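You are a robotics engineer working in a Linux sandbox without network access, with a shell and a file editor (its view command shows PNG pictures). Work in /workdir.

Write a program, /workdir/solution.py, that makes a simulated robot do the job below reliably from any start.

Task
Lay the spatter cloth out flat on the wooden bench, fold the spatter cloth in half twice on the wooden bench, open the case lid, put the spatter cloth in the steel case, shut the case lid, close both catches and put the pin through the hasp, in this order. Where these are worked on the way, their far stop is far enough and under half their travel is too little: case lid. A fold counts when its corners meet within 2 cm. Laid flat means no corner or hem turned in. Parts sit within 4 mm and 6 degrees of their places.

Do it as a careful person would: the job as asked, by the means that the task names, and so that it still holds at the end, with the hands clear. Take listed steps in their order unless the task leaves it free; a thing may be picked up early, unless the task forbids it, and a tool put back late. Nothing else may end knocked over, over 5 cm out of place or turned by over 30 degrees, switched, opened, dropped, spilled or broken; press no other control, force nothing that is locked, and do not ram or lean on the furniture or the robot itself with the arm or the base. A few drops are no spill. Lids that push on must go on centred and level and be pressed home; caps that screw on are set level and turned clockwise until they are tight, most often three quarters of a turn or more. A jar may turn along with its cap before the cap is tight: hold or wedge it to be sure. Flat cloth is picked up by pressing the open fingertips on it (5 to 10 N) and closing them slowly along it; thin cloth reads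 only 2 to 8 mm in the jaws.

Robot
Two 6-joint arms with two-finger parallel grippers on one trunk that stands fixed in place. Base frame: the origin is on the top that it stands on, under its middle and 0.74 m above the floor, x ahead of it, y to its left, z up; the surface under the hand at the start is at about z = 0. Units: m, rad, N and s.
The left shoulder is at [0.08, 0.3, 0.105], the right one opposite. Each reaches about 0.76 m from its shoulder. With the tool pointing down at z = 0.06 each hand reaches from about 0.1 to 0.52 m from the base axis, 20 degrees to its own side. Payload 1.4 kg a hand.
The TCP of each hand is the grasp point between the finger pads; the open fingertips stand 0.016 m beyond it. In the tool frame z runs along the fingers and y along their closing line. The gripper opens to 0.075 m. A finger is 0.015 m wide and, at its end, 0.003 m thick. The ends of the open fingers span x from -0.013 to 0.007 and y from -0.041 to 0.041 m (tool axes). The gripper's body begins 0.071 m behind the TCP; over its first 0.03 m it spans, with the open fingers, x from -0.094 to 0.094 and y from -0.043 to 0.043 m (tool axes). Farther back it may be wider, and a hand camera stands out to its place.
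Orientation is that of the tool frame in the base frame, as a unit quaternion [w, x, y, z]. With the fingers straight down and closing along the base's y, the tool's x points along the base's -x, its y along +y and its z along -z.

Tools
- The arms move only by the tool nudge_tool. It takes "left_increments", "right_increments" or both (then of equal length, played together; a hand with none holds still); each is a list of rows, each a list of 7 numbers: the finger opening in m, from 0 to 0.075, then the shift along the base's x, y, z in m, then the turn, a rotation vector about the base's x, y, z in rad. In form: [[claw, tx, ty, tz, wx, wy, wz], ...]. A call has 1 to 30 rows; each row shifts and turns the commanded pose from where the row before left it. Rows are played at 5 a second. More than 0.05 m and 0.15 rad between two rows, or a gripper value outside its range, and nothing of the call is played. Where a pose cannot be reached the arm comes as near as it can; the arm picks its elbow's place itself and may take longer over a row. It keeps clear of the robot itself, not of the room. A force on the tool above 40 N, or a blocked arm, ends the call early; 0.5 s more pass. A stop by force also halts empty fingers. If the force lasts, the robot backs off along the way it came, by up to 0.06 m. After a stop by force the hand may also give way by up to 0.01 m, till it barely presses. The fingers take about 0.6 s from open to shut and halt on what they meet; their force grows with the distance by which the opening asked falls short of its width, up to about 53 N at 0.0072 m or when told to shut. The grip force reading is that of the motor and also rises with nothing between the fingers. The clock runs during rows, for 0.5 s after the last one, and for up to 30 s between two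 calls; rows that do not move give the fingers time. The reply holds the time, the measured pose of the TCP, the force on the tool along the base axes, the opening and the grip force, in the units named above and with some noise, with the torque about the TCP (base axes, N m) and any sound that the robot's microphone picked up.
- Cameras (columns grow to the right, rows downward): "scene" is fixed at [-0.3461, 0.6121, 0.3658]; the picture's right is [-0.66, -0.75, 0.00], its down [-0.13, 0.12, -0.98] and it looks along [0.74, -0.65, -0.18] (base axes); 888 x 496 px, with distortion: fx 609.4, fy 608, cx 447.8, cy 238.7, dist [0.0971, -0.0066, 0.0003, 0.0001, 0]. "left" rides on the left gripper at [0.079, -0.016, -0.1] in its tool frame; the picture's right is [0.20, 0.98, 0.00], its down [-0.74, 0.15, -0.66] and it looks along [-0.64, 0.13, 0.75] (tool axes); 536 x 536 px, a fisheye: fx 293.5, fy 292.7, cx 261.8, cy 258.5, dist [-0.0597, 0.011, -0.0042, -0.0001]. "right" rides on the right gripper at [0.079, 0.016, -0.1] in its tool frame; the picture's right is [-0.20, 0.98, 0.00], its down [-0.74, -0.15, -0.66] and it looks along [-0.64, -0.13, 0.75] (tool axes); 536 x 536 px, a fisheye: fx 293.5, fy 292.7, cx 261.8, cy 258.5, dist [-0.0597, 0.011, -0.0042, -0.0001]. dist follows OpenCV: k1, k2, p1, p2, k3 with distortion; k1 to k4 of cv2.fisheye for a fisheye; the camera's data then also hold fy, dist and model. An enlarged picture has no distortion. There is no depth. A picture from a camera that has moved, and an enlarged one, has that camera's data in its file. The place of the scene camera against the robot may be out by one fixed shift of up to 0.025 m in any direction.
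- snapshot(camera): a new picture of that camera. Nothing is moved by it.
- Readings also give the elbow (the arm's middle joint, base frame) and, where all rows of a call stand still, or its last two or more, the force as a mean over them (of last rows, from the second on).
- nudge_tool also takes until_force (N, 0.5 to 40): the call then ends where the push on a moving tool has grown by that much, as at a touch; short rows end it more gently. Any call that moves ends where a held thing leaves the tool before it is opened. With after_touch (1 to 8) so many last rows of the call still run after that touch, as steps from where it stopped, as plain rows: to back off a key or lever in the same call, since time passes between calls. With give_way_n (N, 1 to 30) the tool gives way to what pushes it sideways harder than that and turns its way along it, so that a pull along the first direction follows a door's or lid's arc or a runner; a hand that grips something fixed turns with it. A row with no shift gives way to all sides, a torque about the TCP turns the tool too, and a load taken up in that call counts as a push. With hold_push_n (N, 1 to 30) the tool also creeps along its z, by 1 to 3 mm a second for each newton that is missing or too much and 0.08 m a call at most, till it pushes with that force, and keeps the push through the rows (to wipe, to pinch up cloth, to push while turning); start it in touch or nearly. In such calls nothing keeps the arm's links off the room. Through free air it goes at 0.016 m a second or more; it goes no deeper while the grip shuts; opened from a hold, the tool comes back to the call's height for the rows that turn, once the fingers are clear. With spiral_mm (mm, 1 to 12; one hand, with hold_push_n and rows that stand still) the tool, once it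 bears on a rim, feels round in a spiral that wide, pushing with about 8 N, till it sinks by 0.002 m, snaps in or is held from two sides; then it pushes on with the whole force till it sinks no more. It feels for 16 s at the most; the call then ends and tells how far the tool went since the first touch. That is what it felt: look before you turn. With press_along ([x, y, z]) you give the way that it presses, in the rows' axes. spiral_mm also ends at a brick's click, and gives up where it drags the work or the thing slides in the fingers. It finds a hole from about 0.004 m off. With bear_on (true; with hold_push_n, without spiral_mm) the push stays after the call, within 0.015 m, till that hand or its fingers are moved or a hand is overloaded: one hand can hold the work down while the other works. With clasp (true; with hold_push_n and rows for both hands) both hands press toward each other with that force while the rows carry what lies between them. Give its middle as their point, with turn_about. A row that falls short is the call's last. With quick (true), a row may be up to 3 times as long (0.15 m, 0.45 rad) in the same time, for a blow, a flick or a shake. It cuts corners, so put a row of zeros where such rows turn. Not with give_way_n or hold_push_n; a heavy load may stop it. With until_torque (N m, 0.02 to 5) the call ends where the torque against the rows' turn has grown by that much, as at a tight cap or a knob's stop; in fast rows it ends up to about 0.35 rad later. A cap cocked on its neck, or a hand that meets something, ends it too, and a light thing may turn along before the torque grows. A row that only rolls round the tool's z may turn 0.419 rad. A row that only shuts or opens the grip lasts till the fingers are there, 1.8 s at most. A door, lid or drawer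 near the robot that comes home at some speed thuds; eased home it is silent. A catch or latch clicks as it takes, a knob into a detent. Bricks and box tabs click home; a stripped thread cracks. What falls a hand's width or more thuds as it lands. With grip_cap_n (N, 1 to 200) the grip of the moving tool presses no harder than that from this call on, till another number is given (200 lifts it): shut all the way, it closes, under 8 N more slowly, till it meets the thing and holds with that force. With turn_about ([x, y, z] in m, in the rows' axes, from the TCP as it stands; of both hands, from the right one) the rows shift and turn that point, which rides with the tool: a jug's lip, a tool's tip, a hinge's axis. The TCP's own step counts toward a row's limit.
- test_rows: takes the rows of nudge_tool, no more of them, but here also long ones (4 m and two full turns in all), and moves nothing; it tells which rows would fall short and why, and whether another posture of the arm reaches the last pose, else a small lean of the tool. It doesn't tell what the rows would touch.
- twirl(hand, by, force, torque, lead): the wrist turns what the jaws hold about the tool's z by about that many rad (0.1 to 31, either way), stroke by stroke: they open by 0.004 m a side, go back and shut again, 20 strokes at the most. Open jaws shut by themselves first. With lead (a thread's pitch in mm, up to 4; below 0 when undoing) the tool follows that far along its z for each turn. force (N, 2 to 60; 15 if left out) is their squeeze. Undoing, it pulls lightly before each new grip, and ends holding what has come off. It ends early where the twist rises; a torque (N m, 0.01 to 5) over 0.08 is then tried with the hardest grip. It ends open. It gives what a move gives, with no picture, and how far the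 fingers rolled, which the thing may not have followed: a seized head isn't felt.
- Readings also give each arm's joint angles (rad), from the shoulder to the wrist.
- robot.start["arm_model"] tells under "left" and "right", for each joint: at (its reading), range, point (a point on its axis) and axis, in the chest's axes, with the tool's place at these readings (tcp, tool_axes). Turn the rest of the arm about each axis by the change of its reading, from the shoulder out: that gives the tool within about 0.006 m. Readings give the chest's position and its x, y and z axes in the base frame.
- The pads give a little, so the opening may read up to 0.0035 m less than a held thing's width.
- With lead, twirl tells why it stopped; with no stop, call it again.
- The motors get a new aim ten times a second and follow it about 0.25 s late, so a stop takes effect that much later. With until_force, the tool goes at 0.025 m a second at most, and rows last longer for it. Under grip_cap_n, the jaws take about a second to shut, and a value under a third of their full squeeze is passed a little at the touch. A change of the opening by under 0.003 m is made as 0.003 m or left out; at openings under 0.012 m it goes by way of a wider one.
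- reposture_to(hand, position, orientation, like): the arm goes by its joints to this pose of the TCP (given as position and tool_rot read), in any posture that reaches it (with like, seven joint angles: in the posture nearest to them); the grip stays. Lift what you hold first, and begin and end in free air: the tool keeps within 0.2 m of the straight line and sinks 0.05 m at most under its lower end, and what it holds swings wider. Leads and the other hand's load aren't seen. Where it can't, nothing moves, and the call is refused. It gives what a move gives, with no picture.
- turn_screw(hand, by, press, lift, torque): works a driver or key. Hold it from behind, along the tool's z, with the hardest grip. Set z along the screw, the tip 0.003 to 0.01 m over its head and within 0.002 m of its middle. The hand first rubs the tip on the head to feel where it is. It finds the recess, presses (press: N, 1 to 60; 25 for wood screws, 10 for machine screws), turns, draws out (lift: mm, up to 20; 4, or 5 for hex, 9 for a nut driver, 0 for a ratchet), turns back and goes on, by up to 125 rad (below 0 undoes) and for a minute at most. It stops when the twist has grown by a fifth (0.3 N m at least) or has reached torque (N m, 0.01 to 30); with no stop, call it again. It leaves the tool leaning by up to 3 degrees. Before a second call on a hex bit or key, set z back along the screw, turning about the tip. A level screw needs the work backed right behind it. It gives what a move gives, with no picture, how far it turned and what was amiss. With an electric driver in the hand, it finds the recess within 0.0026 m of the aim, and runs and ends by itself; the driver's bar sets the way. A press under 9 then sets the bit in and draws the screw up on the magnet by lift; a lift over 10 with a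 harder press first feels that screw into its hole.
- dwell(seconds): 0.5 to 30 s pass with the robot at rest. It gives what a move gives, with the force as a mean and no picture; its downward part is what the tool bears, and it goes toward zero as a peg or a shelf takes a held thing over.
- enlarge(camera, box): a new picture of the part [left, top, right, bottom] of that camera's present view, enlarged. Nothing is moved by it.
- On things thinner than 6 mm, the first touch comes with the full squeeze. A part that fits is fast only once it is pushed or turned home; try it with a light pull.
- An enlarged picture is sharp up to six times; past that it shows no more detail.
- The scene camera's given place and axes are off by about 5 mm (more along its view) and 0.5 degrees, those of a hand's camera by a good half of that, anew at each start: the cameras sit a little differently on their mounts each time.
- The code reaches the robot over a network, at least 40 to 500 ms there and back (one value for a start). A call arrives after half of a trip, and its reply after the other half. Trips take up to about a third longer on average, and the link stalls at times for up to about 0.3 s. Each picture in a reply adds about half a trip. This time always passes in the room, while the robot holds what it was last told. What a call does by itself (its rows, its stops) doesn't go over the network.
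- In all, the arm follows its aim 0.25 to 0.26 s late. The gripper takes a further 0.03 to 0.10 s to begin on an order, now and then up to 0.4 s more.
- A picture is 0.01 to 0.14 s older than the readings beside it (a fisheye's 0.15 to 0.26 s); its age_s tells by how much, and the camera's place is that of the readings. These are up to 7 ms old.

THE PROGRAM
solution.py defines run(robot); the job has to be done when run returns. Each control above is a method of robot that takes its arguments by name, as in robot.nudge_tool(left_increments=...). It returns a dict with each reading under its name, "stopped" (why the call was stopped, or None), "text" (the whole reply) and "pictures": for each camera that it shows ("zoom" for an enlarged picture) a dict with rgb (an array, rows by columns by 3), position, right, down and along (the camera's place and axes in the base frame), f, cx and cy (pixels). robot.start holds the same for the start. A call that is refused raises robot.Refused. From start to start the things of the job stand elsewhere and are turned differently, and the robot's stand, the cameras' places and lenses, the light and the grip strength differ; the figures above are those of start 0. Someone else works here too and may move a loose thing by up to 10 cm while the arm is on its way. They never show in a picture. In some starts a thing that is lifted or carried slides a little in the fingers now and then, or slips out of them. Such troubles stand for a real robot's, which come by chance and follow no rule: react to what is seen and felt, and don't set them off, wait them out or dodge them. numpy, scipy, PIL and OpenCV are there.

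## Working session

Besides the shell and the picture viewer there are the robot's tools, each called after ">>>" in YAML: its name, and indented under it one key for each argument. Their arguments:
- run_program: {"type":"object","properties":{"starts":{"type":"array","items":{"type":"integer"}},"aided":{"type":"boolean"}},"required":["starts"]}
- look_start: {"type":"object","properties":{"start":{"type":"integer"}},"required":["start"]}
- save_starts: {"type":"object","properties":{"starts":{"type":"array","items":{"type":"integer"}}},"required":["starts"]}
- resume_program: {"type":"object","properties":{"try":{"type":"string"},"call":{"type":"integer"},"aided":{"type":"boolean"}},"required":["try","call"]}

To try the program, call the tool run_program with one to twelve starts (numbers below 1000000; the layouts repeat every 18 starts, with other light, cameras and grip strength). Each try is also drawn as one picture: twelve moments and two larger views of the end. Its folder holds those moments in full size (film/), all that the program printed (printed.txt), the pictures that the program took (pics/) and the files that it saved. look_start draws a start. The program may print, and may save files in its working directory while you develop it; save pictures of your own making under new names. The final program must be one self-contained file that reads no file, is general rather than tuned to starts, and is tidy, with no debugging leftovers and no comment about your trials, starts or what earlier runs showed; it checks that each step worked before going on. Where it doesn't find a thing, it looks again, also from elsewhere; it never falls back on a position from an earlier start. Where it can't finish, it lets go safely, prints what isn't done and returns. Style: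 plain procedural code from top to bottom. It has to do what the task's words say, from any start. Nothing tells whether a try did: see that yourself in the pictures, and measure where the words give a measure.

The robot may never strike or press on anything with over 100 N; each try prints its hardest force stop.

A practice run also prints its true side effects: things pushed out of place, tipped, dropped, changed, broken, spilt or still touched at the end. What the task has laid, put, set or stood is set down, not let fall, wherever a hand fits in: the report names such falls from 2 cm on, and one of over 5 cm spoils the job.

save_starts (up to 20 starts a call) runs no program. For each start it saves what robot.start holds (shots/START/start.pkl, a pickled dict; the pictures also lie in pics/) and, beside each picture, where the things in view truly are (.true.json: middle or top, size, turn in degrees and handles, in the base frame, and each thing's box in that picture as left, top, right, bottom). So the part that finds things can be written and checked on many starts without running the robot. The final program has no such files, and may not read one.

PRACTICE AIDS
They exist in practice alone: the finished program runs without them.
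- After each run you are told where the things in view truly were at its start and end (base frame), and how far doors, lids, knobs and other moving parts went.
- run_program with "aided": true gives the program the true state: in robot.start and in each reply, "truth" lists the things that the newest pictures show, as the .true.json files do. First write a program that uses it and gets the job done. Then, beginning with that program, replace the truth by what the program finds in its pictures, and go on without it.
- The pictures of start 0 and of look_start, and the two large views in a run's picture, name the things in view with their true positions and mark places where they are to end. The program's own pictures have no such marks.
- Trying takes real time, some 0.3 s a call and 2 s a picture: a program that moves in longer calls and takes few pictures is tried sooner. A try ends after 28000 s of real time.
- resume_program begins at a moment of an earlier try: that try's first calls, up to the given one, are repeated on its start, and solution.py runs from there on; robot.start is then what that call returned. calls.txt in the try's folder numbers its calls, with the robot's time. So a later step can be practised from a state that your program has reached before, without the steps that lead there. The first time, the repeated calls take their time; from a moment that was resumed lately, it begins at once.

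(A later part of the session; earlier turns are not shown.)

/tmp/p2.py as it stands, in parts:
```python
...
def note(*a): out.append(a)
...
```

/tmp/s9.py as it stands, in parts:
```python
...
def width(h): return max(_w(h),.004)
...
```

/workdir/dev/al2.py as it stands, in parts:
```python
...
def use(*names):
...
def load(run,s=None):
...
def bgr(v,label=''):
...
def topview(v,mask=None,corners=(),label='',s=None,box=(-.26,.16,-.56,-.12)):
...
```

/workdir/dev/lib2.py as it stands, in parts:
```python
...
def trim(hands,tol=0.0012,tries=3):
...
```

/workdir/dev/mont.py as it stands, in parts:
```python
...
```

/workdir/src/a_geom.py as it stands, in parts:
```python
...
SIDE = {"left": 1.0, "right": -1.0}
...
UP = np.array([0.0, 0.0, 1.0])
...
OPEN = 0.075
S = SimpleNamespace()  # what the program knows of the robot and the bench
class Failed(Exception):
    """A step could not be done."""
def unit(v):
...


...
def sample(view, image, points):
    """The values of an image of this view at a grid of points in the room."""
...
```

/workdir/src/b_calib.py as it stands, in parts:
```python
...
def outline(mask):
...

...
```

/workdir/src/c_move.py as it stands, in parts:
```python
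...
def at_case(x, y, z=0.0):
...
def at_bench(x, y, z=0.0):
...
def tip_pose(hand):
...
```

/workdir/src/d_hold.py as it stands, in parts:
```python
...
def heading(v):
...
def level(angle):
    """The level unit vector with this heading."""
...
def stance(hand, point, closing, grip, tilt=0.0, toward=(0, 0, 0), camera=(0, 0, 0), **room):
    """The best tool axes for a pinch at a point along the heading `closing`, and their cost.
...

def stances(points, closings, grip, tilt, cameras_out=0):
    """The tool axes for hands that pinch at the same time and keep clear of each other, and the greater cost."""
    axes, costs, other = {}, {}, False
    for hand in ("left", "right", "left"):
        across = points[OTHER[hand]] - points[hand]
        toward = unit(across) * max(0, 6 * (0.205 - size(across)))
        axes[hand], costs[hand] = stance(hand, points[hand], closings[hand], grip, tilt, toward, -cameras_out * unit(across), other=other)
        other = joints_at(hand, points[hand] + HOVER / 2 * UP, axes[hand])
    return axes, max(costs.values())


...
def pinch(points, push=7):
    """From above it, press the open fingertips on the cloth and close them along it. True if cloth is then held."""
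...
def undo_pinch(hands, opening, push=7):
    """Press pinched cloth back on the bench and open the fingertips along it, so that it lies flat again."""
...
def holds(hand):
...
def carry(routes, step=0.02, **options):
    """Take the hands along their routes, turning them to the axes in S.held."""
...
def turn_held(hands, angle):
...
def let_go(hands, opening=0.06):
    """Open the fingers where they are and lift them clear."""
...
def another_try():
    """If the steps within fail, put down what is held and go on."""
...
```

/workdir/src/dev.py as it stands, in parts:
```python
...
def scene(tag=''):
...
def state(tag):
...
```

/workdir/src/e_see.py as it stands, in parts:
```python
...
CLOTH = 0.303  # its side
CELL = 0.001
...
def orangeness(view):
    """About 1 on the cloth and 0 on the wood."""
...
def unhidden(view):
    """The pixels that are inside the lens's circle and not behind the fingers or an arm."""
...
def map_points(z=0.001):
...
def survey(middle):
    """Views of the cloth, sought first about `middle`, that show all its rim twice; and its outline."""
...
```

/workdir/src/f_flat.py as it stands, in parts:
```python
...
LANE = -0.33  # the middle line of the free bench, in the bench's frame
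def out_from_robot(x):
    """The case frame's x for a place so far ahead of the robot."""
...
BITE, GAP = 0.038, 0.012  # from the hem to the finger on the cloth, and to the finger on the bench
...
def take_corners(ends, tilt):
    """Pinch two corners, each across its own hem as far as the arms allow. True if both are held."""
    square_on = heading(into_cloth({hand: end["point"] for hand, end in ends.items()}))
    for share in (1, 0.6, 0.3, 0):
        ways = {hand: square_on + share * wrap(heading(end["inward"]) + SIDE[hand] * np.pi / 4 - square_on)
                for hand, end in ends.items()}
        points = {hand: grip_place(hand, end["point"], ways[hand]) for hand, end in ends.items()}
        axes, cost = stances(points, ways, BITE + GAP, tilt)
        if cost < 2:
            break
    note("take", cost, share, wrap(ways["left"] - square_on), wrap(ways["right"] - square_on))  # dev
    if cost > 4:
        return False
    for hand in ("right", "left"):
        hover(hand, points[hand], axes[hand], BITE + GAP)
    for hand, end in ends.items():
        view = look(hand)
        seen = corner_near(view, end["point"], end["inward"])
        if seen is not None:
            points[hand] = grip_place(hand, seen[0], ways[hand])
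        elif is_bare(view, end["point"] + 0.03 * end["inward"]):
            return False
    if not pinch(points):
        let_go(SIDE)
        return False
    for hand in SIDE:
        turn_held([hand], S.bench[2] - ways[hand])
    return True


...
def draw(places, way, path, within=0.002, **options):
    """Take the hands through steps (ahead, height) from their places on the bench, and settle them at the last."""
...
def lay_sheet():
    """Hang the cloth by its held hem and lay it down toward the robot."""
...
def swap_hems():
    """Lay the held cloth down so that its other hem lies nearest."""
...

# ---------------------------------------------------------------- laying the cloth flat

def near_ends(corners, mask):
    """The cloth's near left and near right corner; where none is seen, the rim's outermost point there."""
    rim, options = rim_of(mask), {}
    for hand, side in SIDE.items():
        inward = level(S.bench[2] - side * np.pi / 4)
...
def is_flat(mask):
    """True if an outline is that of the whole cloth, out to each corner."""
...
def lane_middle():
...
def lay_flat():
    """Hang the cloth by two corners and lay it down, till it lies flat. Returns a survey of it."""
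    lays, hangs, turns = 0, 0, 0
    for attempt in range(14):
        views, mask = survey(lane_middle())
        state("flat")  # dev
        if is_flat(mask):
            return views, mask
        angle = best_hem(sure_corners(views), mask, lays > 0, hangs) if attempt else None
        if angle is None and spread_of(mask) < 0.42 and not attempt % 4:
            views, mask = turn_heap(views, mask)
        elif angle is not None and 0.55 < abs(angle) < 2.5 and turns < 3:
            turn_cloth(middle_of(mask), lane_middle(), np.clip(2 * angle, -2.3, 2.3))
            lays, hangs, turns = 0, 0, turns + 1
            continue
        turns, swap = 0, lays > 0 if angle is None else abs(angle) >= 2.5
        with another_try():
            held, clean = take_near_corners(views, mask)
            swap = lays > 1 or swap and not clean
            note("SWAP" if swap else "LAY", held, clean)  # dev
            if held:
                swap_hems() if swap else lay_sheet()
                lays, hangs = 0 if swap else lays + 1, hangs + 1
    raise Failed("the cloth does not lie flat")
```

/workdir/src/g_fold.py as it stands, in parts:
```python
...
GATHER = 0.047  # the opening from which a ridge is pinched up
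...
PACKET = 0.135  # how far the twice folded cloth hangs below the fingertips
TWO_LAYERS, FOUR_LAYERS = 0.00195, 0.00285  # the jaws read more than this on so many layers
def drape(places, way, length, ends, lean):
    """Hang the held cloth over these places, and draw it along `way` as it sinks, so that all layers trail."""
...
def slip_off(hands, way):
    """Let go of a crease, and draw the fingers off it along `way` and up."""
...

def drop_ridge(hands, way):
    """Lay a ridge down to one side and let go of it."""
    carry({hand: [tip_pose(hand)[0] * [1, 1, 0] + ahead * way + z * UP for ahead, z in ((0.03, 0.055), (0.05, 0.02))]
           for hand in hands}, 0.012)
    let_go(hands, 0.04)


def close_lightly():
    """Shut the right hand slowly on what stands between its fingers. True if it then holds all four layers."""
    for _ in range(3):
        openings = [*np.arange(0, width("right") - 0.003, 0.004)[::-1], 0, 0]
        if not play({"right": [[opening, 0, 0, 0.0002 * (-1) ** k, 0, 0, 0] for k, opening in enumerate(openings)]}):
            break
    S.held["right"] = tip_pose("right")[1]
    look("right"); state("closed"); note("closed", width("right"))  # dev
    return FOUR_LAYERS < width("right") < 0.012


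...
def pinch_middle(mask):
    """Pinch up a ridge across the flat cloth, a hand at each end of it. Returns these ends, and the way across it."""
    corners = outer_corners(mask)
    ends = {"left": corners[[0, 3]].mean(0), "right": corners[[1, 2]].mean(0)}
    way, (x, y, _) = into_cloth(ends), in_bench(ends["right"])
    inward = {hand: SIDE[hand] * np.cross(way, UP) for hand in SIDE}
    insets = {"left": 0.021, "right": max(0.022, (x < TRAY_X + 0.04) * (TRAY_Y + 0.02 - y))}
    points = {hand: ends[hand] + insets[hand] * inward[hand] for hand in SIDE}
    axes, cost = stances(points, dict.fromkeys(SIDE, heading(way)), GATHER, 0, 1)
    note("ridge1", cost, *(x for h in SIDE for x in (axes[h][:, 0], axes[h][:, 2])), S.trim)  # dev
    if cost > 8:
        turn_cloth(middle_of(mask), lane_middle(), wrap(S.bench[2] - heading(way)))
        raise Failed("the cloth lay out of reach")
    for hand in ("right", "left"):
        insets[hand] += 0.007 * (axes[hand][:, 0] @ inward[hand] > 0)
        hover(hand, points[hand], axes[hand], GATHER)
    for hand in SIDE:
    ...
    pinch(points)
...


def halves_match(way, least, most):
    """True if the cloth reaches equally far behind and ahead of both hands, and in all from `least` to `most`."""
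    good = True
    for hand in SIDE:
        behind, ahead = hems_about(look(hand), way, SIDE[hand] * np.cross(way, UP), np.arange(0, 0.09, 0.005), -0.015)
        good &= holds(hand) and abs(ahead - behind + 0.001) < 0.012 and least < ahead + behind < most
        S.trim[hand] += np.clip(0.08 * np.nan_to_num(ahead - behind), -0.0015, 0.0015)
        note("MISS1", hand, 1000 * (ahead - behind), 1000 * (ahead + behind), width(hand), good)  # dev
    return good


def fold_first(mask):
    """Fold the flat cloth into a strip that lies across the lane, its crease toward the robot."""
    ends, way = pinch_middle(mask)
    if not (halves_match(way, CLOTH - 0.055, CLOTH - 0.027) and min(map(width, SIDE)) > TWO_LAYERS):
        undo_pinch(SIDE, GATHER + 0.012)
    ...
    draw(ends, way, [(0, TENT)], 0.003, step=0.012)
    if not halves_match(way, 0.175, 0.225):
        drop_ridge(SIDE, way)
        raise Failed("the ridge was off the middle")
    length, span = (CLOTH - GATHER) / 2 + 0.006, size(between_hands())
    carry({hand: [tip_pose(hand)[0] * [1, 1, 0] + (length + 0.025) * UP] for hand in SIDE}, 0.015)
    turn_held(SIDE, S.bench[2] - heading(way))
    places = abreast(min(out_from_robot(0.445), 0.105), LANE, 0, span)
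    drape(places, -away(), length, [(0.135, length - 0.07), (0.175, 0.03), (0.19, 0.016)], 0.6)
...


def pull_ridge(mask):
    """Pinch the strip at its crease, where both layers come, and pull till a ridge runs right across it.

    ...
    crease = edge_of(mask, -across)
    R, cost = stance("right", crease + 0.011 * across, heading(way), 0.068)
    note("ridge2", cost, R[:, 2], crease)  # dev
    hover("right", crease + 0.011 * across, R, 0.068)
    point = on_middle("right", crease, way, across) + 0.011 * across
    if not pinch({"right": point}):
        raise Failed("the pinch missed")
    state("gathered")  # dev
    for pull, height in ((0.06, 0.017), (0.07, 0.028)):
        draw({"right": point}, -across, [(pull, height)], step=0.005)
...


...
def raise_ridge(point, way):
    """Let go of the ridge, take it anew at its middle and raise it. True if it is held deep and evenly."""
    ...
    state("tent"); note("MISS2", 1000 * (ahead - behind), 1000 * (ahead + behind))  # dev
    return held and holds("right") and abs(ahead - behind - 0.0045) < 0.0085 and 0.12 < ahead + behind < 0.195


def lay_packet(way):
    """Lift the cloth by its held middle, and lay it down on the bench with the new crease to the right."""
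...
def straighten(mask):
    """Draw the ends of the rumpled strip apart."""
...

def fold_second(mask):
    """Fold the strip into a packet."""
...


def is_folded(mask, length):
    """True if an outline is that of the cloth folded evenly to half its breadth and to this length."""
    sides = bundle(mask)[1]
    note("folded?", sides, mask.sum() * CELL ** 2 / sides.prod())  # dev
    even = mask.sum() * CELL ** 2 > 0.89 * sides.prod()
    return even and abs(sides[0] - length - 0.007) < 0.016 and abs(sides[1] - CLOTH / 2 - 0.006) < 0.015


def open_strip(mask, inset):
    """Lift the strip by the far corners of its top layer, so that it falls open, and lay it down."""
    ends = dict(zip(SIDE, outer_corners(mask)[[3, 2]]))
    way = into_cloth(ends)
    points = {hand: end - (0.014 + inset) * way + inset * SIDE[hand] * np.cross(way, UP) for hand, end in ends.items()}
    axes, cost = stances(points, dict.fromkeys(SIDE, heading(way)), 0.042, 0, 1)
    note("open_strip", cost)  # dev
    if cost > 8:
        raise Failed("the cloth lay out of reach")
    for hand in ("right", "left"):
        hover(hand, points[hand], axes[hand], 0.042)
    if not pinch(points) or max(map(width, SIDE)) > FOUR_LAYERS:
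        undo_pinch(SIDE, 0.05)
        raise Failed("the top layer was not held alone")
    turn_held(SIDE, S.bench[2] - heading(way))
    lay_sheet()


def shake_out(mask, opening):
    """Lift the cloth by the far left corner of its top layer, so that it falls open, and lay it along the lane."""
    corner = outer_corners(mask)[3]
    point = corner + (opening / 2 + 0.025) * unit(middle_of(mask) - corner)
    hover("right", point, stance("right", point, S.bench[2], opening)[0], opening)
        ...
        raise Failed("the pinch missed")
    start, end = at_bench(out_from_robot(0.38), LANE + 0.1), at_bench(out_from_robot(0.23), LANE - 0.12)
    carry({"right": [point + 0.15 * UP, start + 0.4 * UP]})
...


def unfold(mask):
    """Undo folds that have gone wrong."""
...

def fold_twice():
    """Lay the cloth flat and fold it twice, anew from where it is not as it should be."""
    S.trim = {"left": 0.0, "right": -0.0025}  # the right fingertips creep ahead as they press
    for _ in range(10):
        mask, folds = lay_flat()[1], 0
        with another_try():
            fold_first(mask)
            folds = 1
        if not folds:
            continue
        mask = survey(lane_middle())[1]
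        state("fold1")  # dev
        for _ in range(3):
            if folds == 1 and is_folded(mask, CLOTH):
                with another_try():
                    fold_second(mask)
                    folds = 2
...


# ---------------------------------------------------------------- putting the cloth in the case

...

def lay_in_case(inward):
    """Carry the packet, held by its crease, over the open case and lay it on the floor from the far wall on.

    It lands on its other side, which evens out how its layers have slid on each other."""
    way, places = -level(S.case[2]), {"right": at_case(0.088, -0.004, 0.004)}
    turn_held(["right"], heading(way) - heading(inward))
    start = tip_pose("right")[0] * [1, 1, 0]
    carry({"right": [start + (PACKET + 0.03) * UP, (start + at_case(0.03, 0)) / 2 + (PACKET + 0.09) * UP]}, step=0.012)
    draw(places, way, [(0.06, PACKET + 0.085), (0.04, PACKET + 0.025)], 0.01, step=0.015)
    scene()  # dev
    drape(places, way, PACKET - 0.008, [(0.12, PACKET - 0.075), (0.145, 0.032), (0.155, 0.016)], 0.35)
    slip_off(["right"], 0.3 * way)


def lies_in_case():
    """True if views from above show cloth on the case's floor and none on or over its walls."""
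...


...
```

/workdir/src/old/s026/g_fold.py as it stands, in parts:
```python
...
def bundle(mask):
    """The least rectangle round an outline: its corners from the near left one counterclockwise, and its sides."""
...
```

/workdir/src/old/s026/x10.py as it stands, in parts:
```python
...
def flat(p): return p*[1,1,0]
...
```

```bash
cd /workdir; for d in runs/04[45]_start*; do if grep -q "lay_in_case" $d/log.txt; then echo == $d; awk '/STATE packet/{p=1} p{print} /STATE stowed/{if(p)exit}' $d/log.txt | grep -E "STATE (packet|closed|hang|draped|stowed)|lay_in_case.*view|view.*scene|view \S+ None|lean|carry right|lay_in_case/.* r " | cut -c1-210; fi; done | head -70; cat /tmp/s10.py
```

```text
== runs/045_start109
[274 t=538 w=1342] STATE packet 0.26 0.031 [[0.042,-0.268,0.003],[0.043,-0.266,0.006],[0.056,-0.276,0.001],[0.038,-0.266,0.002]] pairs mm [4.0,21.0,5.0,17.0,16.0,6.0]
[287 t=558 w=1394] STATE closed 0.26 0.031 [[0.042,-0.269,0.003],[0.043,-0.267,0.006],[0.056,-0.277,0.001],[0.038,-0.266,0.002]] pairs mm [4.0,21.0,5.0,17.0,16.0,6.0]
[287 t=558 w=1394] carry right room 0.1347 clear 0.01801 jump 0.2234 z [0.39,-0.04,-0.92] y [0.05,1.0,-0.03]
[288 t=564 w=1436]     stow/lay_in_case/carry r 18 tip [-0.0246,-0.4052,0.2187] F [1.5,-0.1,0.7] M [0.07,0.05,0.01] w 0.0036 60.1 
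[288 t=564 w=1437] carry right room 0.141 clear 0.0328 jump 0.2391 z [0.13,0.55,-0.83] y [0.02,0.83,0.55]
[289 t=571 w=1467]     lay_in_case/draw/carry r 30 tip [0.0008,0.0386,0.2244] F [1.2,2.3,-0.2] M [-0.14,0.03,0.01] w 0.0036 60.1 
[290 t=573 w=1477]     lay_in_case/draw/carry r 4 tip [-0.0011,0.0844,0.186] F [-2.8,-3.5,-1.7] M [-0.08,-0.06,-0.02] w 0.0036 60 
[291 t=573 w=1480]   view 73 None main/stow/lay_in_case [[0.067,0.089,0.048],[0.071,0.096,0.053],[0.068,0.057,0.049],[0.057,0.075,0.045]] 0.09 0.202
[291 t=573 w=1480] carry right room 0.052 clear 0.01665 jump 0.09658 z [0.12,0.51,-0.85] y [0.01,0.85,0.52]
[293 t=575 w=1489] STATE hang 0.1 0.174 [[0.069,0.105,0.02],[0.073,0.107,0.048],[0.075,0.068,0.023],[0.068,0.089,0.018]] pairs mm [28.0,23.0,16.0,46.0,38.0,35.0]
[293 t=575 w=1489] carry right room 0.1459 clear 0.01661 jump 0.03333 z [0.08,0.24,-0.97] y [-0.01,0.97,0.24]
[294 t=578 w=1500] carry right room 0.159 clear 0.01526 jump 0.09658 z [0.04,0.05,-1.0] y [-0.03,1.0,0.05]
[296 t=583 w=1520]     lay_in_case/drape/draw/settle r 1 tip [0.0,-0.0645,0.0236] F [0.2,-0.3,1.8] M [0.07,0.01,0.0] w 0.0036 60.1 
[297 t=584 w=1525]     lay_in_case/drape/draw/settle r 1 tip [-0.0017,-0.0646,0.0206] F [0.4,-0.7,3.2] M [0.07,-0.04,-0.01] w 0.0036 59.4 
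[298 t=584 w=1529] STATE draped 0.25 0.039 [[0.068,0.062,0.006],[0.072,0.065,0.01],[0.08,0.048,0.005],[0.068,0.059,0.005]] pairs mm [6.0,16.0,3.0,19.0,18.0,9.0]
[298 t=584 w=1529] lean [0.0704,0.0997,-0.9925]
[299 t=586 w=1544]     stow/lay_in_case/slip_off/fingers r 4 tip [-0.0019,-0.0664,0.0179] F [0.4,0.1,0.2] M [-0.02,0.0,0.01] w 0.0221 0 
[299 t=586 w=1544] carry right room 0.3119 clear 0.01318 jump 0.07792 z [0.03,0.31,-0.95] y [-0.0,0.95,0.31]
[300 t=589 w=1551]     lay_in_case/slip_off/carry r 7 tip [-0.0025,-0.0821,0.09] F [-1.0,-0.3,-0.2] M [-0.04,0.0,0.02] w 0.0221 0.1 
[304 t=596 w=1564] STATE stowed 0.27 0.035 [[0.068,0.062,0.006],[0.072,0.065,0.01],[0.08,0.048,0.005],[0.068,0.059,0.005]] pairs mm [6.0,16.0,3.0,19.0,18.0,9.0]
== runs/045_start16
[273 t=475 w=1237] STATE packet 0.27 0.02 [[0.045,-0.255,0.004],[0.043,-0.253,0.007],[0.055,-0.267,0.001],[0.041,-0.257,0.001]] pairs mm [4.0,17.0,5.0,19.0,16.0,7.0]
[287 t=494 w=1269] STATE closed 0.26 0.021 [[0.045,-0.256,0.004],[0.043,-0.254,0.007],[0.055,-0.267,0.001],[0.041,-0.257,0.001]] pairs mm [4.0,17.0,5.0,19.0,15.0,7.0]
[287 t=494 w=1269] carry right room 0.1285 clear 0.03078 jump 0.1611 z [0.36,0.25,-0.9] y [-0.06,0.97,0.25]
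[288 t=499 w=1287]     stow/lay_in_case/carry r 19 tip [-0.0209,-0.3974,0.222] F [-0.1,-1.4,-1.5] M [0.03,-0.01,0.01] w 0.0032 54.6  stops so far: 2, the hardest at 40 N
[288 t=499 w=1287] carry right room 0.129 clear 0.03498 jump 0.2395 z [0.07,0.7,-0.71] y [-0.03,0.71,0.7]
[289 t=506 w=1318]     lay_in_case/draw/carry r 30 tip [-0.0014,0.041,0.2231] F [1.6,0.2,1.7] M [-0.07,-0.01,-0.01] w 0.0032 53.5  stops so far: 2, the hardest at 40 N
[290 t=507 w=1327]     lay_in_case/draw/carry r 4 tip [-0.0005,0.0866,0.1883] F [-3.4,-3.9,-1.4] M [-0.08,-0.01,0.05] w 0.0032 53.8  stops so far: 2, the hardest at 40 N
[291 t=507 w=1330]   view 75 None main/stow/lay_in_case [[0.067,0.086,0.05],[0.065,0.107,0.054],[0.064,0.068,0.049],[0.053,0.076,0.048]] 0.09 0.201
[291 t=507 w=1330] carry right room 0.106 clear 0.01759 jump 0.0434 z [0.08,0.67,-0.74] y [-0.02,0.74,0.67]
[293 t=509 w=1340] STATE hang 0.09 0.172 [[0.067,0.102,0.019],[0.064,0.105,0.045],[0.07,0.079,0.021],[0.061,0.084,0.019]] pairs mm [26.0,10.0,19.0,36.0,23.0,34.0]
[293 t=509 w=1341] carry right room 0.138 clear 0.01769 jump 0.04399 z [0.03,0.4,-0.92] y [-0.05,0.92,0.4]
[295 t=513 w=1362]     lay_in_case/drape/draw/settle r 1 tip [-0.0012,0.0109,0.1147] F [-1.1,-0.9,-2.2] M [0.07,0.0,-0.01] w 0.0032 54.5  stops so far: 2, the hardest at 40 N
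[295 t=513 w=1363] carry right room 0.122 clear 0.01488 jump 0.09226 z [0.0,0.13,-0.99] y [-0.07,0.99,0.13]
[297 t=517 w=1386]     lay_in_case/drape/draw/settle r 1 tip [-0.0014,-0.0638,0.0216] F [1.9,3.0,4.1] M [0.07,-0.01,0.01] w 0.0033 54.4  stops so far: 2, the hardest at 40 N
[298 t=517 w=1388] STATE draped 0.25 0.037 [[0.069,0.07,0.008],[0.055,0.036,0.011],[0.073,0.06,0.005],[0.067,0.065,0.006]] pairs mm [37.0,8.0,6.0,31.0,11.0,32.0]
[298 t=517 w=1388] lean [0.0299,0.1237,-0.9919]
[299 t=519 w=1395]     stow/lay_in_case/slip_off/fingers r 4 tip [-0.0027,-0.0666,0.0195] F [-0.4,-0.7,0.8] M [-0.03,-0.04,0.0] w 0.0223 0  stops so far: 2, the hardest at 40 N
[299 t=519 w=1395] carry right room 0.2066 clear 0.01172 jump 0.08852 z [-0.01,0.35,-0.94] y [-0.04,0.94,0.35]
[300 t=521 w=1399]     lay_in_case/slip_off/carry r 7 tip [-0.0037,-0.0822,0.0894] F [1.6,2.1,-0.6] M [-0.03,0.01,0.01] w 0.0223 0.1  stops so far: 2, the hardest at 40 N
[304 t=528 w=1411] STATE stowed 0.26 0.029 [[0.069,0.07,0.008],[0.055,0.036,0.011],[0.073,0.06,0.005],[0.067,0.066,0.006]] pairs mm [37.0,9.0,5.0,31.0,11.0,33.0]
def holds(h): return True
_w=width
def width(h): return max(_w(h),.004)
def fakemask(x0,x1,y0,y1):
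    m=np.zeros((len(MAP_X),len(MAP_Y)),np.uint8); m[np.ix_((MAP_X>x0)&(MAP_X<x1),(MAP_Y>y0)&(MAP_Y<y1))]=1; return m
_h=hems_about; _e=on_edge
HEM=[.152]
def hems_about(v,w,i,o,at): _h(v,w,i,o,at); return (.152,.152) if at==.03 else (.08,.084) if at==.06 else ((.1,.1) if tip_pose("left")[0][2]>.04 else (.131,.131)) if at<0 else (.14,.14)
def on_edge(v,e,i):
    try: _e(v,e,i)
    except Failed: pass
    return e
def true_corners(): return np.array([at_bench(out_from_robot(.37),-.25)]*4)
look('right'); S.trim=dict.fromkeys(SIDE,0.)
x0=min(out_from_robot(.445),.105)-.21
for name,job in dict(f1=lambda:fold_first(fakemask(x0-.06,x0+.243,-.483,-.18)),f2=lambda:fold_second(fakemask(x0,x0+.15,-.483,-.18)),
   op=lambda:open_strip(fakemask(x0,x0+.15,-.483,-.18),.022), sh=lambda:shake_out(fakemask(out_from_robot(.22),out_from_robot(.38),-.425,-.265),.045), un=lambda:(undo_pinch(SIDE,.06) if 0 else straighten(fakemask(x0,x0+.15,-.44,-.24))),
   st=lambda:(setattr(S,'lid_open',True),lay_in_case(take_packet(fakemask(out_from_robot(.22),out_from_robot(.38),-.425,-.265),.011)))).items():
    if name!="st": continue
    job(); park('left'); park('right')
```

```bash
cd /workdir; awk '/\] LAY/{p=1} p{print}' runs/046_start7/log.txt | grep -E "view|let_go|park" | cut -c1-230 | head -14; ls runs/046_start7 runs/046_start7/film | head -40; grep -c . runs/046_start7/log.txt
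```

```text
[111 t=199 w=491]   view 24 None lay_flat/lay_sheet/hang [[0.021,-0.193,0.269],[0.041,-0.189,0.032],[0.048,-0.489,0.036],[0.024,-0.465,0.302]] 0.16 0.315
[120 t=218 w=570]     lay_flat/lay_sheet/let_go/fingers l 4 tip [-0.246,-0.2052,0.0328] F [1.4,-1.9,0.4] M [-0.01,-0.06,0.04] w 0.0601 0.1 
[120 t=218 w=570]     lay_flat/lay_sheet/let_go/fingers r 4 tip [-0.2454,-0.4578,0.0281] F [-0.3,-0.9,-0.3] M [0.01,-0.02,0.01] w 0.0601 0.1 
[121 t=220 w=577]     lay_sheet/let_go/carry l 4 tip [-0.2467,-0.2045,0.1022] F [-0.5,2.7,-1.3] M [0.0,-0.05,0.02] w 0.0601 0.1 
[121 t=220 w=577]     lay_sheet/let_go/carry r 4 tip [-0.2491,-0.4568,0.0949] F [-0.3,0.2,-0.4] M [0.0,-0.01,-0.03] w 0.0601 0 
[122 t=224 w=594]     survey/park/travel l 15 tip [-0.1544,0.2786,0.1795] F [0.5,-0.6,-1.0] M [0.03,-0.01,-0.03] w 0.0749 0 
[124 t=227 w=611]   view 25 right lay_flat/survey/look_over [[-0.164,0.224,0.179],[-0.115,0.072,0.001],[-0.151,-0.085,0.006],[-0.2,0.181,0.001]] 0.25 0.193
[126 t=232 w=632]   view 26 right lay_flat/survey/look_over [[-0.164,0.224,0.179],[-0.115,0.071,0.001],[-0.151,-0.085,0.006],[-0.2,0.181,0.001]] 0.25 0.193
[128 t=235 w=645]   view 27 right lay_flat/survey/look_over [[-0.164,0.225,0.179],[-0.115,0.072,0.001],[-0.151,-0.085,0.006],[-0.2,0.181,0.001]] 0.25 0.193
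[130 t=240 w=667]   view 28 right lay_flat/survey/look_over [[-0.164,0.225,0.179],[-0.115,0.072,0.001],[-0.151,-0.085,0.006],[-0.2,0.181,0.001]] 0.25 0.193
    views, mask = survey(lane_middle())
runs/046_start7:
calls.txt
film
film.png
log.pkl
log.txt
pics
printed.txt
solution.py

runs/046_start7/film:
00_0s.png
01_20s.png
02_36s.png
03_58s.png
04_77s.png
05_96s.png
06_110s.png
07_133s.png
08_161s.png
09_195s.png
10_210s.png
11_240s.png
203
```

```bash
cd /workdir; python3 - <<'EOF'
import cv2,numpy as np
a=cv2.imread('runs/046_start7/film/11_240s.png'); b=cv2.imread('runs/046_start7/film/10_210s.png')
exec(open('/workdir/dev/al2.py').read()); use('b_calib','c_move','d_hold','e_see')
V=load(46,7)
k=[i for i,v in enumerate(V) if 'pinch' in v['where'] and v.get('hand')=='left']
ims=[cv2.resize(bgr(V[i],str(i)),(480,480)) for i in k[-2:]]
f=lambda x:cv2.resize(x,(int(x.shape[1]*480/x.shape[0]),480))
top=np.hstack([f(b),f(a)]); bot=np.hstack(ims); W=max(top.shape[1],bot.shape[1])
pad=lambda x:np.pad(x,((0,0),(0,W-x.shape[1]),(0,0)))
cv2.imwrite('dev/a.png',np.vstack([pad(top),pad(bot)]))
EOF
grep -E "pinched|take |span" runs/046_start7/log.txt | cut -c1-150
```

```text
[90 t=167 w=389] take 0.066 1 -0.07989 0.01174
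[105 t=190 w=449] pinched left 0.0023
[106 t=190 w=452] pinched right 0.002
[108 t=196 w=479] span 0.2536 pull 1.619
[109 t=198 w=483] span 0.2556 pull 2.15
[110 t=199 w=489] span 0.2574 pull 3.015
```

View /workdir/dev/a.png

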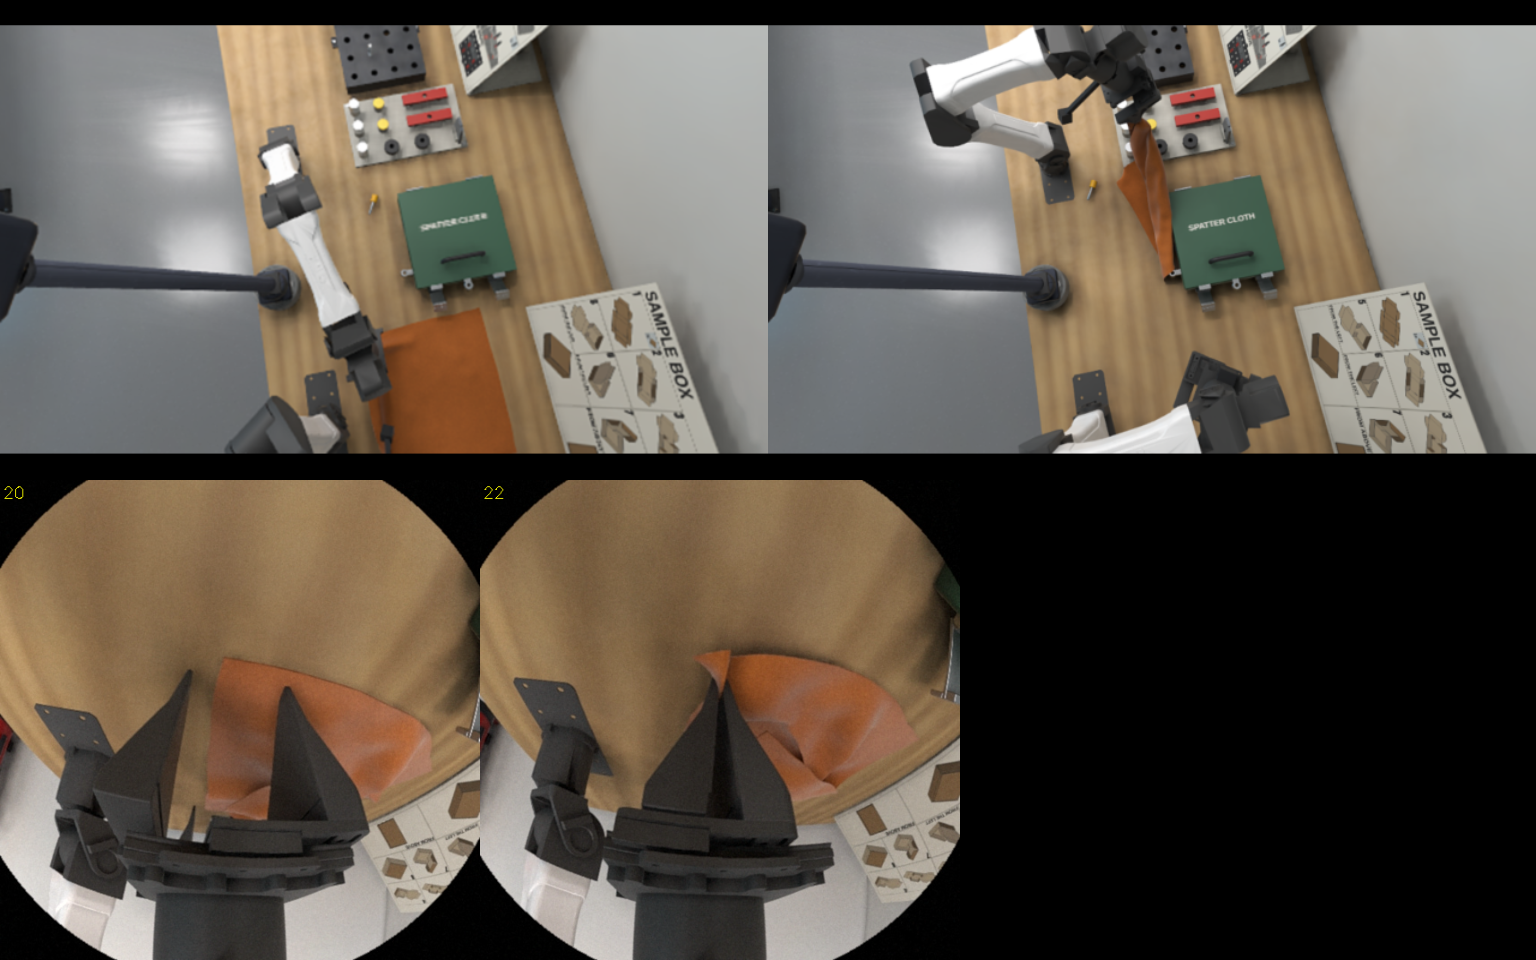

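```bash
cd /workdir; cat > /tmp/v2.py <<'EOF'
exec(open('/workdir/dev/al2.py').read()); use('b_calib','c_move','d_hold','e_see')
rows=[]
for s,n0 in ((108,2),(6,2),(116,3),(117,1),(10,2)):
    V=load(46,s); k=[i for i,v in enumerate(V) if v.get('tag') in('flat','near','turned','unfold')]
    fl=[i for i in k if V[i]['tag'] in('flat',)]
    k=[i for i in k if i>=fl[n0]][:6]; row=[]
    for i in k:
        vs=[V[j] for j in range(i-3,i+1) if 'survey' in V[j]['where'] and V[j]['call']>V[i]['call']-8]
        v=max(vs,key=lambda v:-abs(v['axes'][2,2]+1)*0+(sample(v,unhidden(v)*(orangeness(v)>.5),map_points()[::4,::4])).sum())
        row.append(cv2.resize(topview(v,label=f"{s} {V[i]['tag']}",s=s,box=(-.33,.16,-.57,-.11)),(290,300)))
    row+= [row[0]*0]*(6-len(row)); rows.append(np.hstack(row))
cv2.imwrite('/workdir/dev/a.png',np.vstack(rows))
EOF
python3 /tmp/v2.py
```

```text
(no output)
```

View /workdir/dev/a.png

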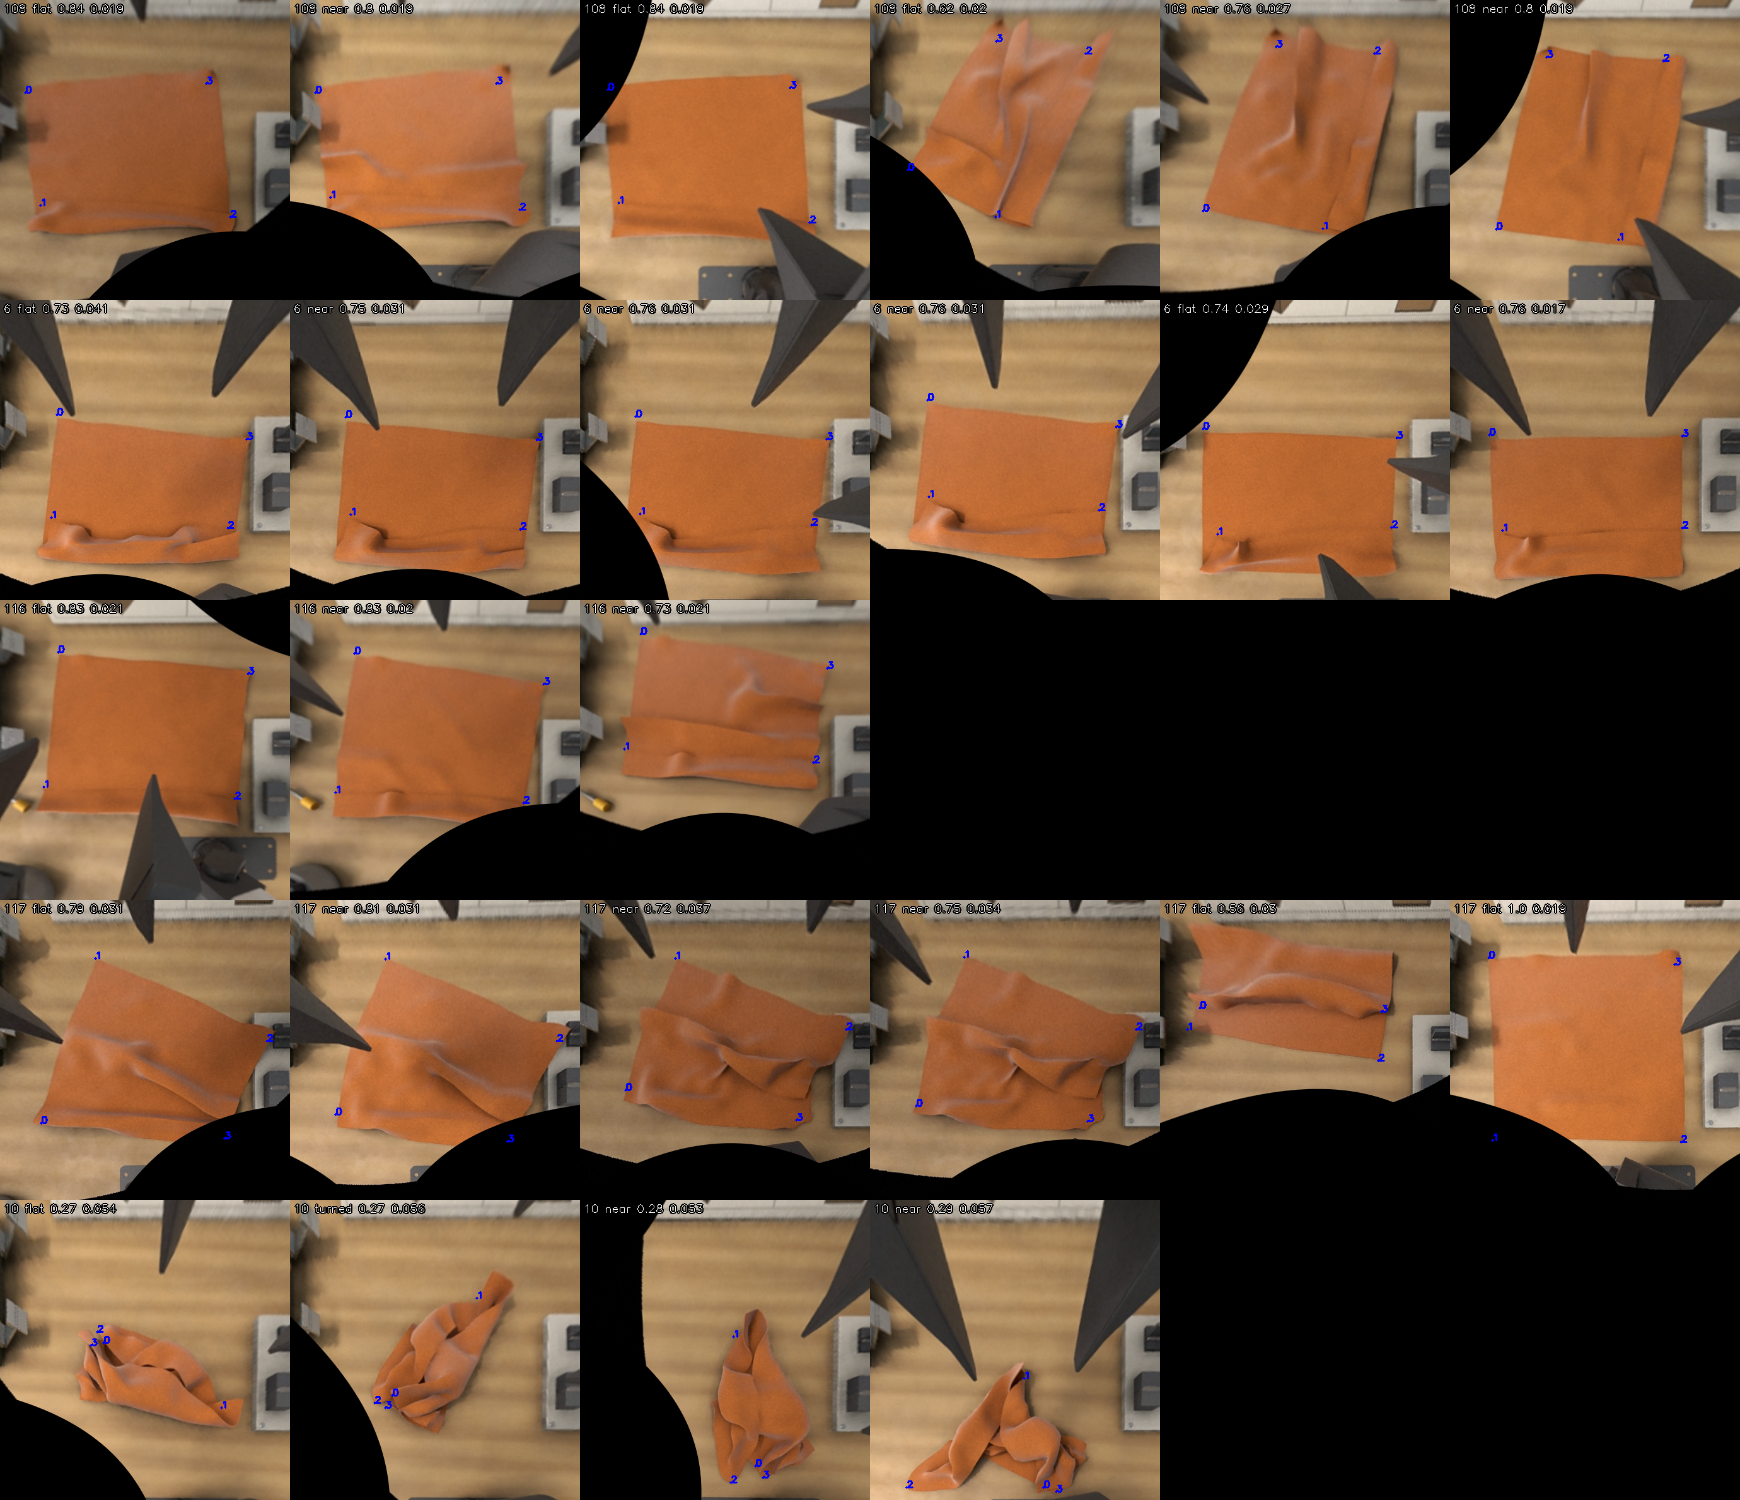

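```bash
cd /workdir/src; mkdir -p old/r046; cp *.py old/r046/; python3 - <<'EOF'
import re
def sub(f,a,b):
    s=open(f).read(); assert s.count(a)==1,(f,a,s.count(a)); open(f,'w').write(s.replace(a,b))
g='g_fold.py'
# tilt per hand
sub('d_hold.py','def stances(points, closings, grip, tilt, cameras_out=0):','def stances(points, closings, grip, tilts, cameras_out=0):')
sub('d_hold.py','''        axes[hand], costs[hand] = stance(hand, points[hand], closings[hand], grip, tilt, toward, -cameras_out * unit(across), other=other)''',
'''        axes[hand], costs[hand] = stance(hand, points[hand], closings[hand], grip, tilts[hand], toward,
                                         -cameras_out * unit(across), other=other)''')
sub('f_flat.py','stances(points, ways, BITE + GAP, tilt)','stances(points, ways, BITE + GAP, dict.fromkeys(SIDE, tilt))')
sub(g,'dict.fromkeys(SIDE, heading(way)), GATHER, 0, 1)','dict.fromkeys(SIDE, heading(way)), GATHER, S.tilt, 1)')
sub(g,'dict.fromkeys(SIDE, heading(way)), 0.042, 0, 1)','dict.fromkeys(SIDE, heading(way)), 0.042, S.tilt, 1)')
sub(g,', S.trim)  # dev',', S.trim, S.tilt)  # dev')
sub(g,'''    """True if the cloth reaches equally far behind and ahead of both hands, and in all from `least` to `most`."""
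''','''    """True if the cloth reaches equally far behind and ahead of both hands, and in all from `least` to `most`.

    What is out goes into the next pinch: its place, or its tilt where one fingertip has only pushed the cloth along."""
''')
sub(g,'''        good &= holds(hand) and abs(ahead - behind + 0.001) < 0.012 and least < ahead + behind < most
        S.trim[hand] += np.clip(0.08 * np.nan_to_num(ahead - behind), -0.0015, 0.0015)
''','''        firm, out = width(hand) > thickness, np.nan_to_num(ahead - behind)
        good &= firm and abs(out + 0.001) < 0.012 and least < ahead + behind < most
        if firm:
            S.trim[hand] += np.clip(0.08 * out, -0.0015, 0.0015)
        else:
            S.tilt[hand] = np.clip(S.tilt[hand] - np.clip(2 * out, -0.035, 0.035), -0.08, 0.08)
''')
sub(g,'def halves_match(way, least, most):','def halves_match(way, least, most, thickness):')
sub(g,'''    if not (halves_match(way, CLOTH - 0.055, CLOTH - 0.027) and min(map(width, SIDE)) > TWO_LAYERS):''','''    if not halves_match(way, CLOTH - 0.055, CLOTH - 0.027, TWO_LAYERS):''')
sub(g,'halves_match(way, 0.175, 0.225):','halves_match(way, 0.175, 0.225, TWO_LAYERS / 2):')
sub(g,'''        drop_ridge(SIDE, way)
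''','''        draw(ends, way, [(0.03, 0.055), (0.05, 0.02)], 0.01, step=0.012)
        let_go(SIDE, 0.04)
''')
s=open(g).read(); a=s.index('def drop_ridge'); b=s.index('def close_lightly'); open(g,'w').write(s[:a]+s[b:])
# fold 2
sub(g,'def pull_ridge(mask):','def pull_ridge(mask, tilt):')
sub(g,'heading(way), 0.068)\n    note("ridge2"','heading(way), 0.068, tilt)\n    note("ridge2"')
sub(g,'''    if not pinch({"right": point}):
        raise Failed("the pinch missed")
    state("gathered")  # dev
''','''    if not (pinch({"right": point}) and width("right") > FOUR_LAYERS):
        undo_pinch(["right"], OPEN)
        raise Failed("not both layers were pinched up")
    state("gathered")  # dev
''')
sub(g,'0.12 < ahead + behind < 0.195','0.12 < ahead + behind < 0.183')
s=open(g).read(); a=s.index('def fold_second'); b=s.index('def open_strip')
s=s[:a]+'''def is_folded(mask, length):
    """True if an outline is that of the cloth folded evenly to half its breadth and to this length."""
    sides = bundle(mask)[1]
    note("folded?", sides, mask.sum() * CELL ** 2 / sides.prod())  # dev
    even = mask.sum() * CELL ** 2 > 0.89 * sides.prod()
    return even and abs(sides[0] - length - 0.007) < 0.016 and abs(sides[1] - CLOTH / 2 - 0.006) < 0.015


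def fold_second():
    """Fold the strip into a packet. Returns the outline of what then lies on the bench."""
    tilts, drags = [0, 0.025, -0.02, 0.045, 0, 0.025], 0
    while True:
        mask = survey(lane_middle())[1]
        state("fold1")  # dev
        if tilts and is_folded(mask, CLOTH):
            with another_try():
                point, way = pull_ridge(mask, tilts.pop(0))
                if raise_ridge(point, way):
                    lay_packet(way)
                    return survey(lane_middle())[1]
                draw({"right": point}, way, [(0, 0.022)], 0.01, step=0.012)
                let_go(["right"], 0.03)
        elif tilts and drags < 4 and bundle(mask)[1][0] < CLOTH - 0.005:
            straighten(mask)
            drags += 1
        else:
            return mask


'''+s[b:]
a=s.index('def fold_twice'); b=s.index('# ---------------------------------------------------------------- putting')
s=s[:a]+'''def fold_twice():
    """Lay the cloth flat and fold it twice, anew from where it is not as it should be."""
    S.trim = {"left": 0.0, "right": -0.0025}  # the right fingertips creep ahead as they press
    S.tilt = dict.fromkeys(SIDE, 0.0)
    while True:
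        mask = lay_flat()
        with another_try():
            fold_first(mask)
            mask = fold_second()
            state("fold2")  # dev
            if is_folded(mask, CLOTH / 2) and S.folds == 2:
                return
            unfold(mask)


'''+s[b:]
open(g,'w').write(s)
sub(g,'''    turn_held(SIDE, S.bench[2] - heading(way))
    lay_sheet()''','''    turn_held(SIDE, S.bench[2] - heading(way))
    swap_hems()''')
sub(g,'at_bench(out_from_robot(0.38), LANE + 0.1), at_bench(out_from_robot(0.23), LANE - 0.12)','at_bench(out_from_robot(0.39), LANE + 0.1), at_bench(out_from_robot(0.27), LANE - 0.12)')
# stow
s=open(g).read(); a=s.index('def lay_in_case'); b=s.index('def lies_in_case')
s=s[:a]+'''def lay_in_case(inward):
    """Carry the packet, held by its crease, over the open case and lay it on the floor from the hinge on."""
    way, places = level(S.case[2] - np.pi / 2), {"right": at_case(0, 0.092, 0.004)}
    turn_held(["right"], heading(way) - heading(-inward))
    carry({"right": [tip_pose("right")[0] * [1, 1, 0] + (PACKET + 0.09) * UP]}, step=0.012)
    draw(places, way, [(0.15, PACKET + 0.09), (0.06, PACKET + 0.08), (0.04, PACKET + 0.025)], 0.01, step=0.015)
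    scene()  # dev
    drape(places, way, PACKET, [(0.125, PACKET - 0.075), (0.15, 0.032), (0.16, 0.016)], 0.35)
    slip_off(["right"], 0.3 * way)


'''+s[b:]
open(g,'w').write(s)
# lay_flat
sub('f_flat.py','''till it lies flat. Returns a survey of it."""
    lays, hangs, turns = 0, 0, 0
    for attempt in range(14):
        views, mask = survey(lane_middle())
        state("flat")  # dev
        if is_flat(mask):
            return views, mask
''','''till it lies flat. Returns its outline."""
    lays, hangs, turns = 0, 0, 0
    for attempt in itertools.count():
        if S.reply["clock"] > PATIENCE:
            raise Failed("the cloth does not come to lie as it should")
        views, mask = survey(lane_middle())
        state("flat")  # dev
        if is_flat(mask):
            return mask
''')
sub('f_flat.py','''                lays, hangs = 0 if swap else lays + 1, hangs + 1
    raise Failed("the cloth does not lie flat")''','''                lays, hangs = 0 if swap else lays + 1, hangs + 1''')
sub('f_flat.py','''# ---------------------------------------------------------------- laying the cloth flat

''','''# ---------------------------------------------------------------- laying the cloth flat

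PATIENCE = 1500  # by this time on the clock the cloth is given up


''')
EOF
sed -n '/def fold_second/,/def open_strip/p' g_fold.py; cat /tmp/g.py | head -60; cat ../dev/mk.py
```

```text
def fold_second():
    """Fold the strip into a packet. Returns the outline of what then lies on the bench."""
    tilts, drags = [0, 0.025, -0.02, 0.045, 0, 0.025], 0
    while True:
        mask = survey(lane_middle())[1]
        state("fold1")  # dev
        if tilts and is_folded(mask, CLOTH):
            with another_try():
                point, way = pull_ridge(mask, tilts.pop(0))
                if raise_ridge(point, way):
                    lay_packet(way)
                    return survey(lane_middle())[1]
                draw({"right": point}, way, [(0, 0.022)], 0.01, step=0.012)
                let_go(["right"], 0.03)
        elif tilts and drags < 4 and bundle(mask)[1][0] < CLOTH - 0.005:
            straighten(mask)
            drags += 1
        else:
            return mask


def open_strip(mask, inset):
exec(open('/workdir/dev/fake.py').read().split("if __name__")[0])
exec(compile(open('/workdir/solution.py').read(),'/workdir/solution.py','exec')); os.chdir('/tmp')
import re
cal=pickle.load(open('/workdir/dev/cal2.pkl','rb'))
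for n in map(int,sys.argv[2:]):
    TXT.clear(); f=Fake(n); f.truth.append(dict(name='steel case',top=[*CS[n],0],yaw=0)); D.case0=None; robot=Proxy(f); begin(robot); D.start=n
    S.case=S.bench=np.array([*CS[n],0.]); S.errors={h:np.array(cal[n if n in cal else 0][h]) for h in SIDE}
    for h in SIDE: park(h)
    S.near={h:near_edge(h) for h in SIDE}
    t=time.time()
    try: exec(open(sys.argv[1]).read())
    except Exception: traceback.print_exc()
    print(n,'sim',round(f.t),'cpu',round(time.time()-t))
    for l in TXT:
        if '    ' not in l[:32] and not re.search('view|span|pinched|corner_near|bottom|STATE|pin\\?',l): print(re.sub(r'^\[[^]]*\]','',l)[:150])
# mk.py [experiment [RUN]] : dev build (with the saved states of that run, for resumes) ; mk.py final : the plain program
import sys,pickle,glob,re,zlib,base64
src=''.join(open(f).read() for f in sorted(glob.glob('/workdir/src/[a-z]_*.py')))
if sys.argv[1:]==['final']:
    src=''.join(l for l in src.splitlines(True) if not l.rstrip().endswith('# dev'))
else:
    src+=open('/workdir/src/dev.py').read()
    if len(sys.argv)>1: src+=open(f'/workdir/src/{sys.argv[1]}.py').read()
    saved={}
    for run in sys.argv[2:]:
        for d in glob.glob(f'/workdir/runs/{int(run):03d}_*'):
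            L=pickle.load(open(d+'/log.pkl','rb')); s=int(re.search(r'start(\d+)',d).group(1))
            v=[v for v in L['views'] if v.get('model')=='fisheye']
            sc=[u['position'] for u in L['views'] if not u.get('hand')]
            if 'case0' not in L:
                import numpy as np
                L['case0']=np.array({0:(.37,.095),3:(.37,.045),4:(.42,.095),6:(.42,.095),10:(.42,.095),7:(.42,.045),12:(.42,.045),8:(.32,.145),16:(.32,.145),9:(.37,.095),13:(.37,.145),17:(.32,.195)}.get(s%18,(.32,.095))+(0,)); L['state']=dict(errors=L['state']['errors'],bench=L['state']['case'])
            if v: saved[s]=dict(scene=sc[0] if sc else saved.get(s,{}).get('scene',[9,9,9]),state=L['state'],case0=L['case0'],q=[u['q'].round(4).tolist() for u in v]+saved.get(s,{}).get('q',[]))
    if saved: src+=f"\nSAVED={base64.b64encode(zlib.compress(pickle.dumps(saved)))!r}\n"
open('/workdir/solution.py','w').write(src)
```

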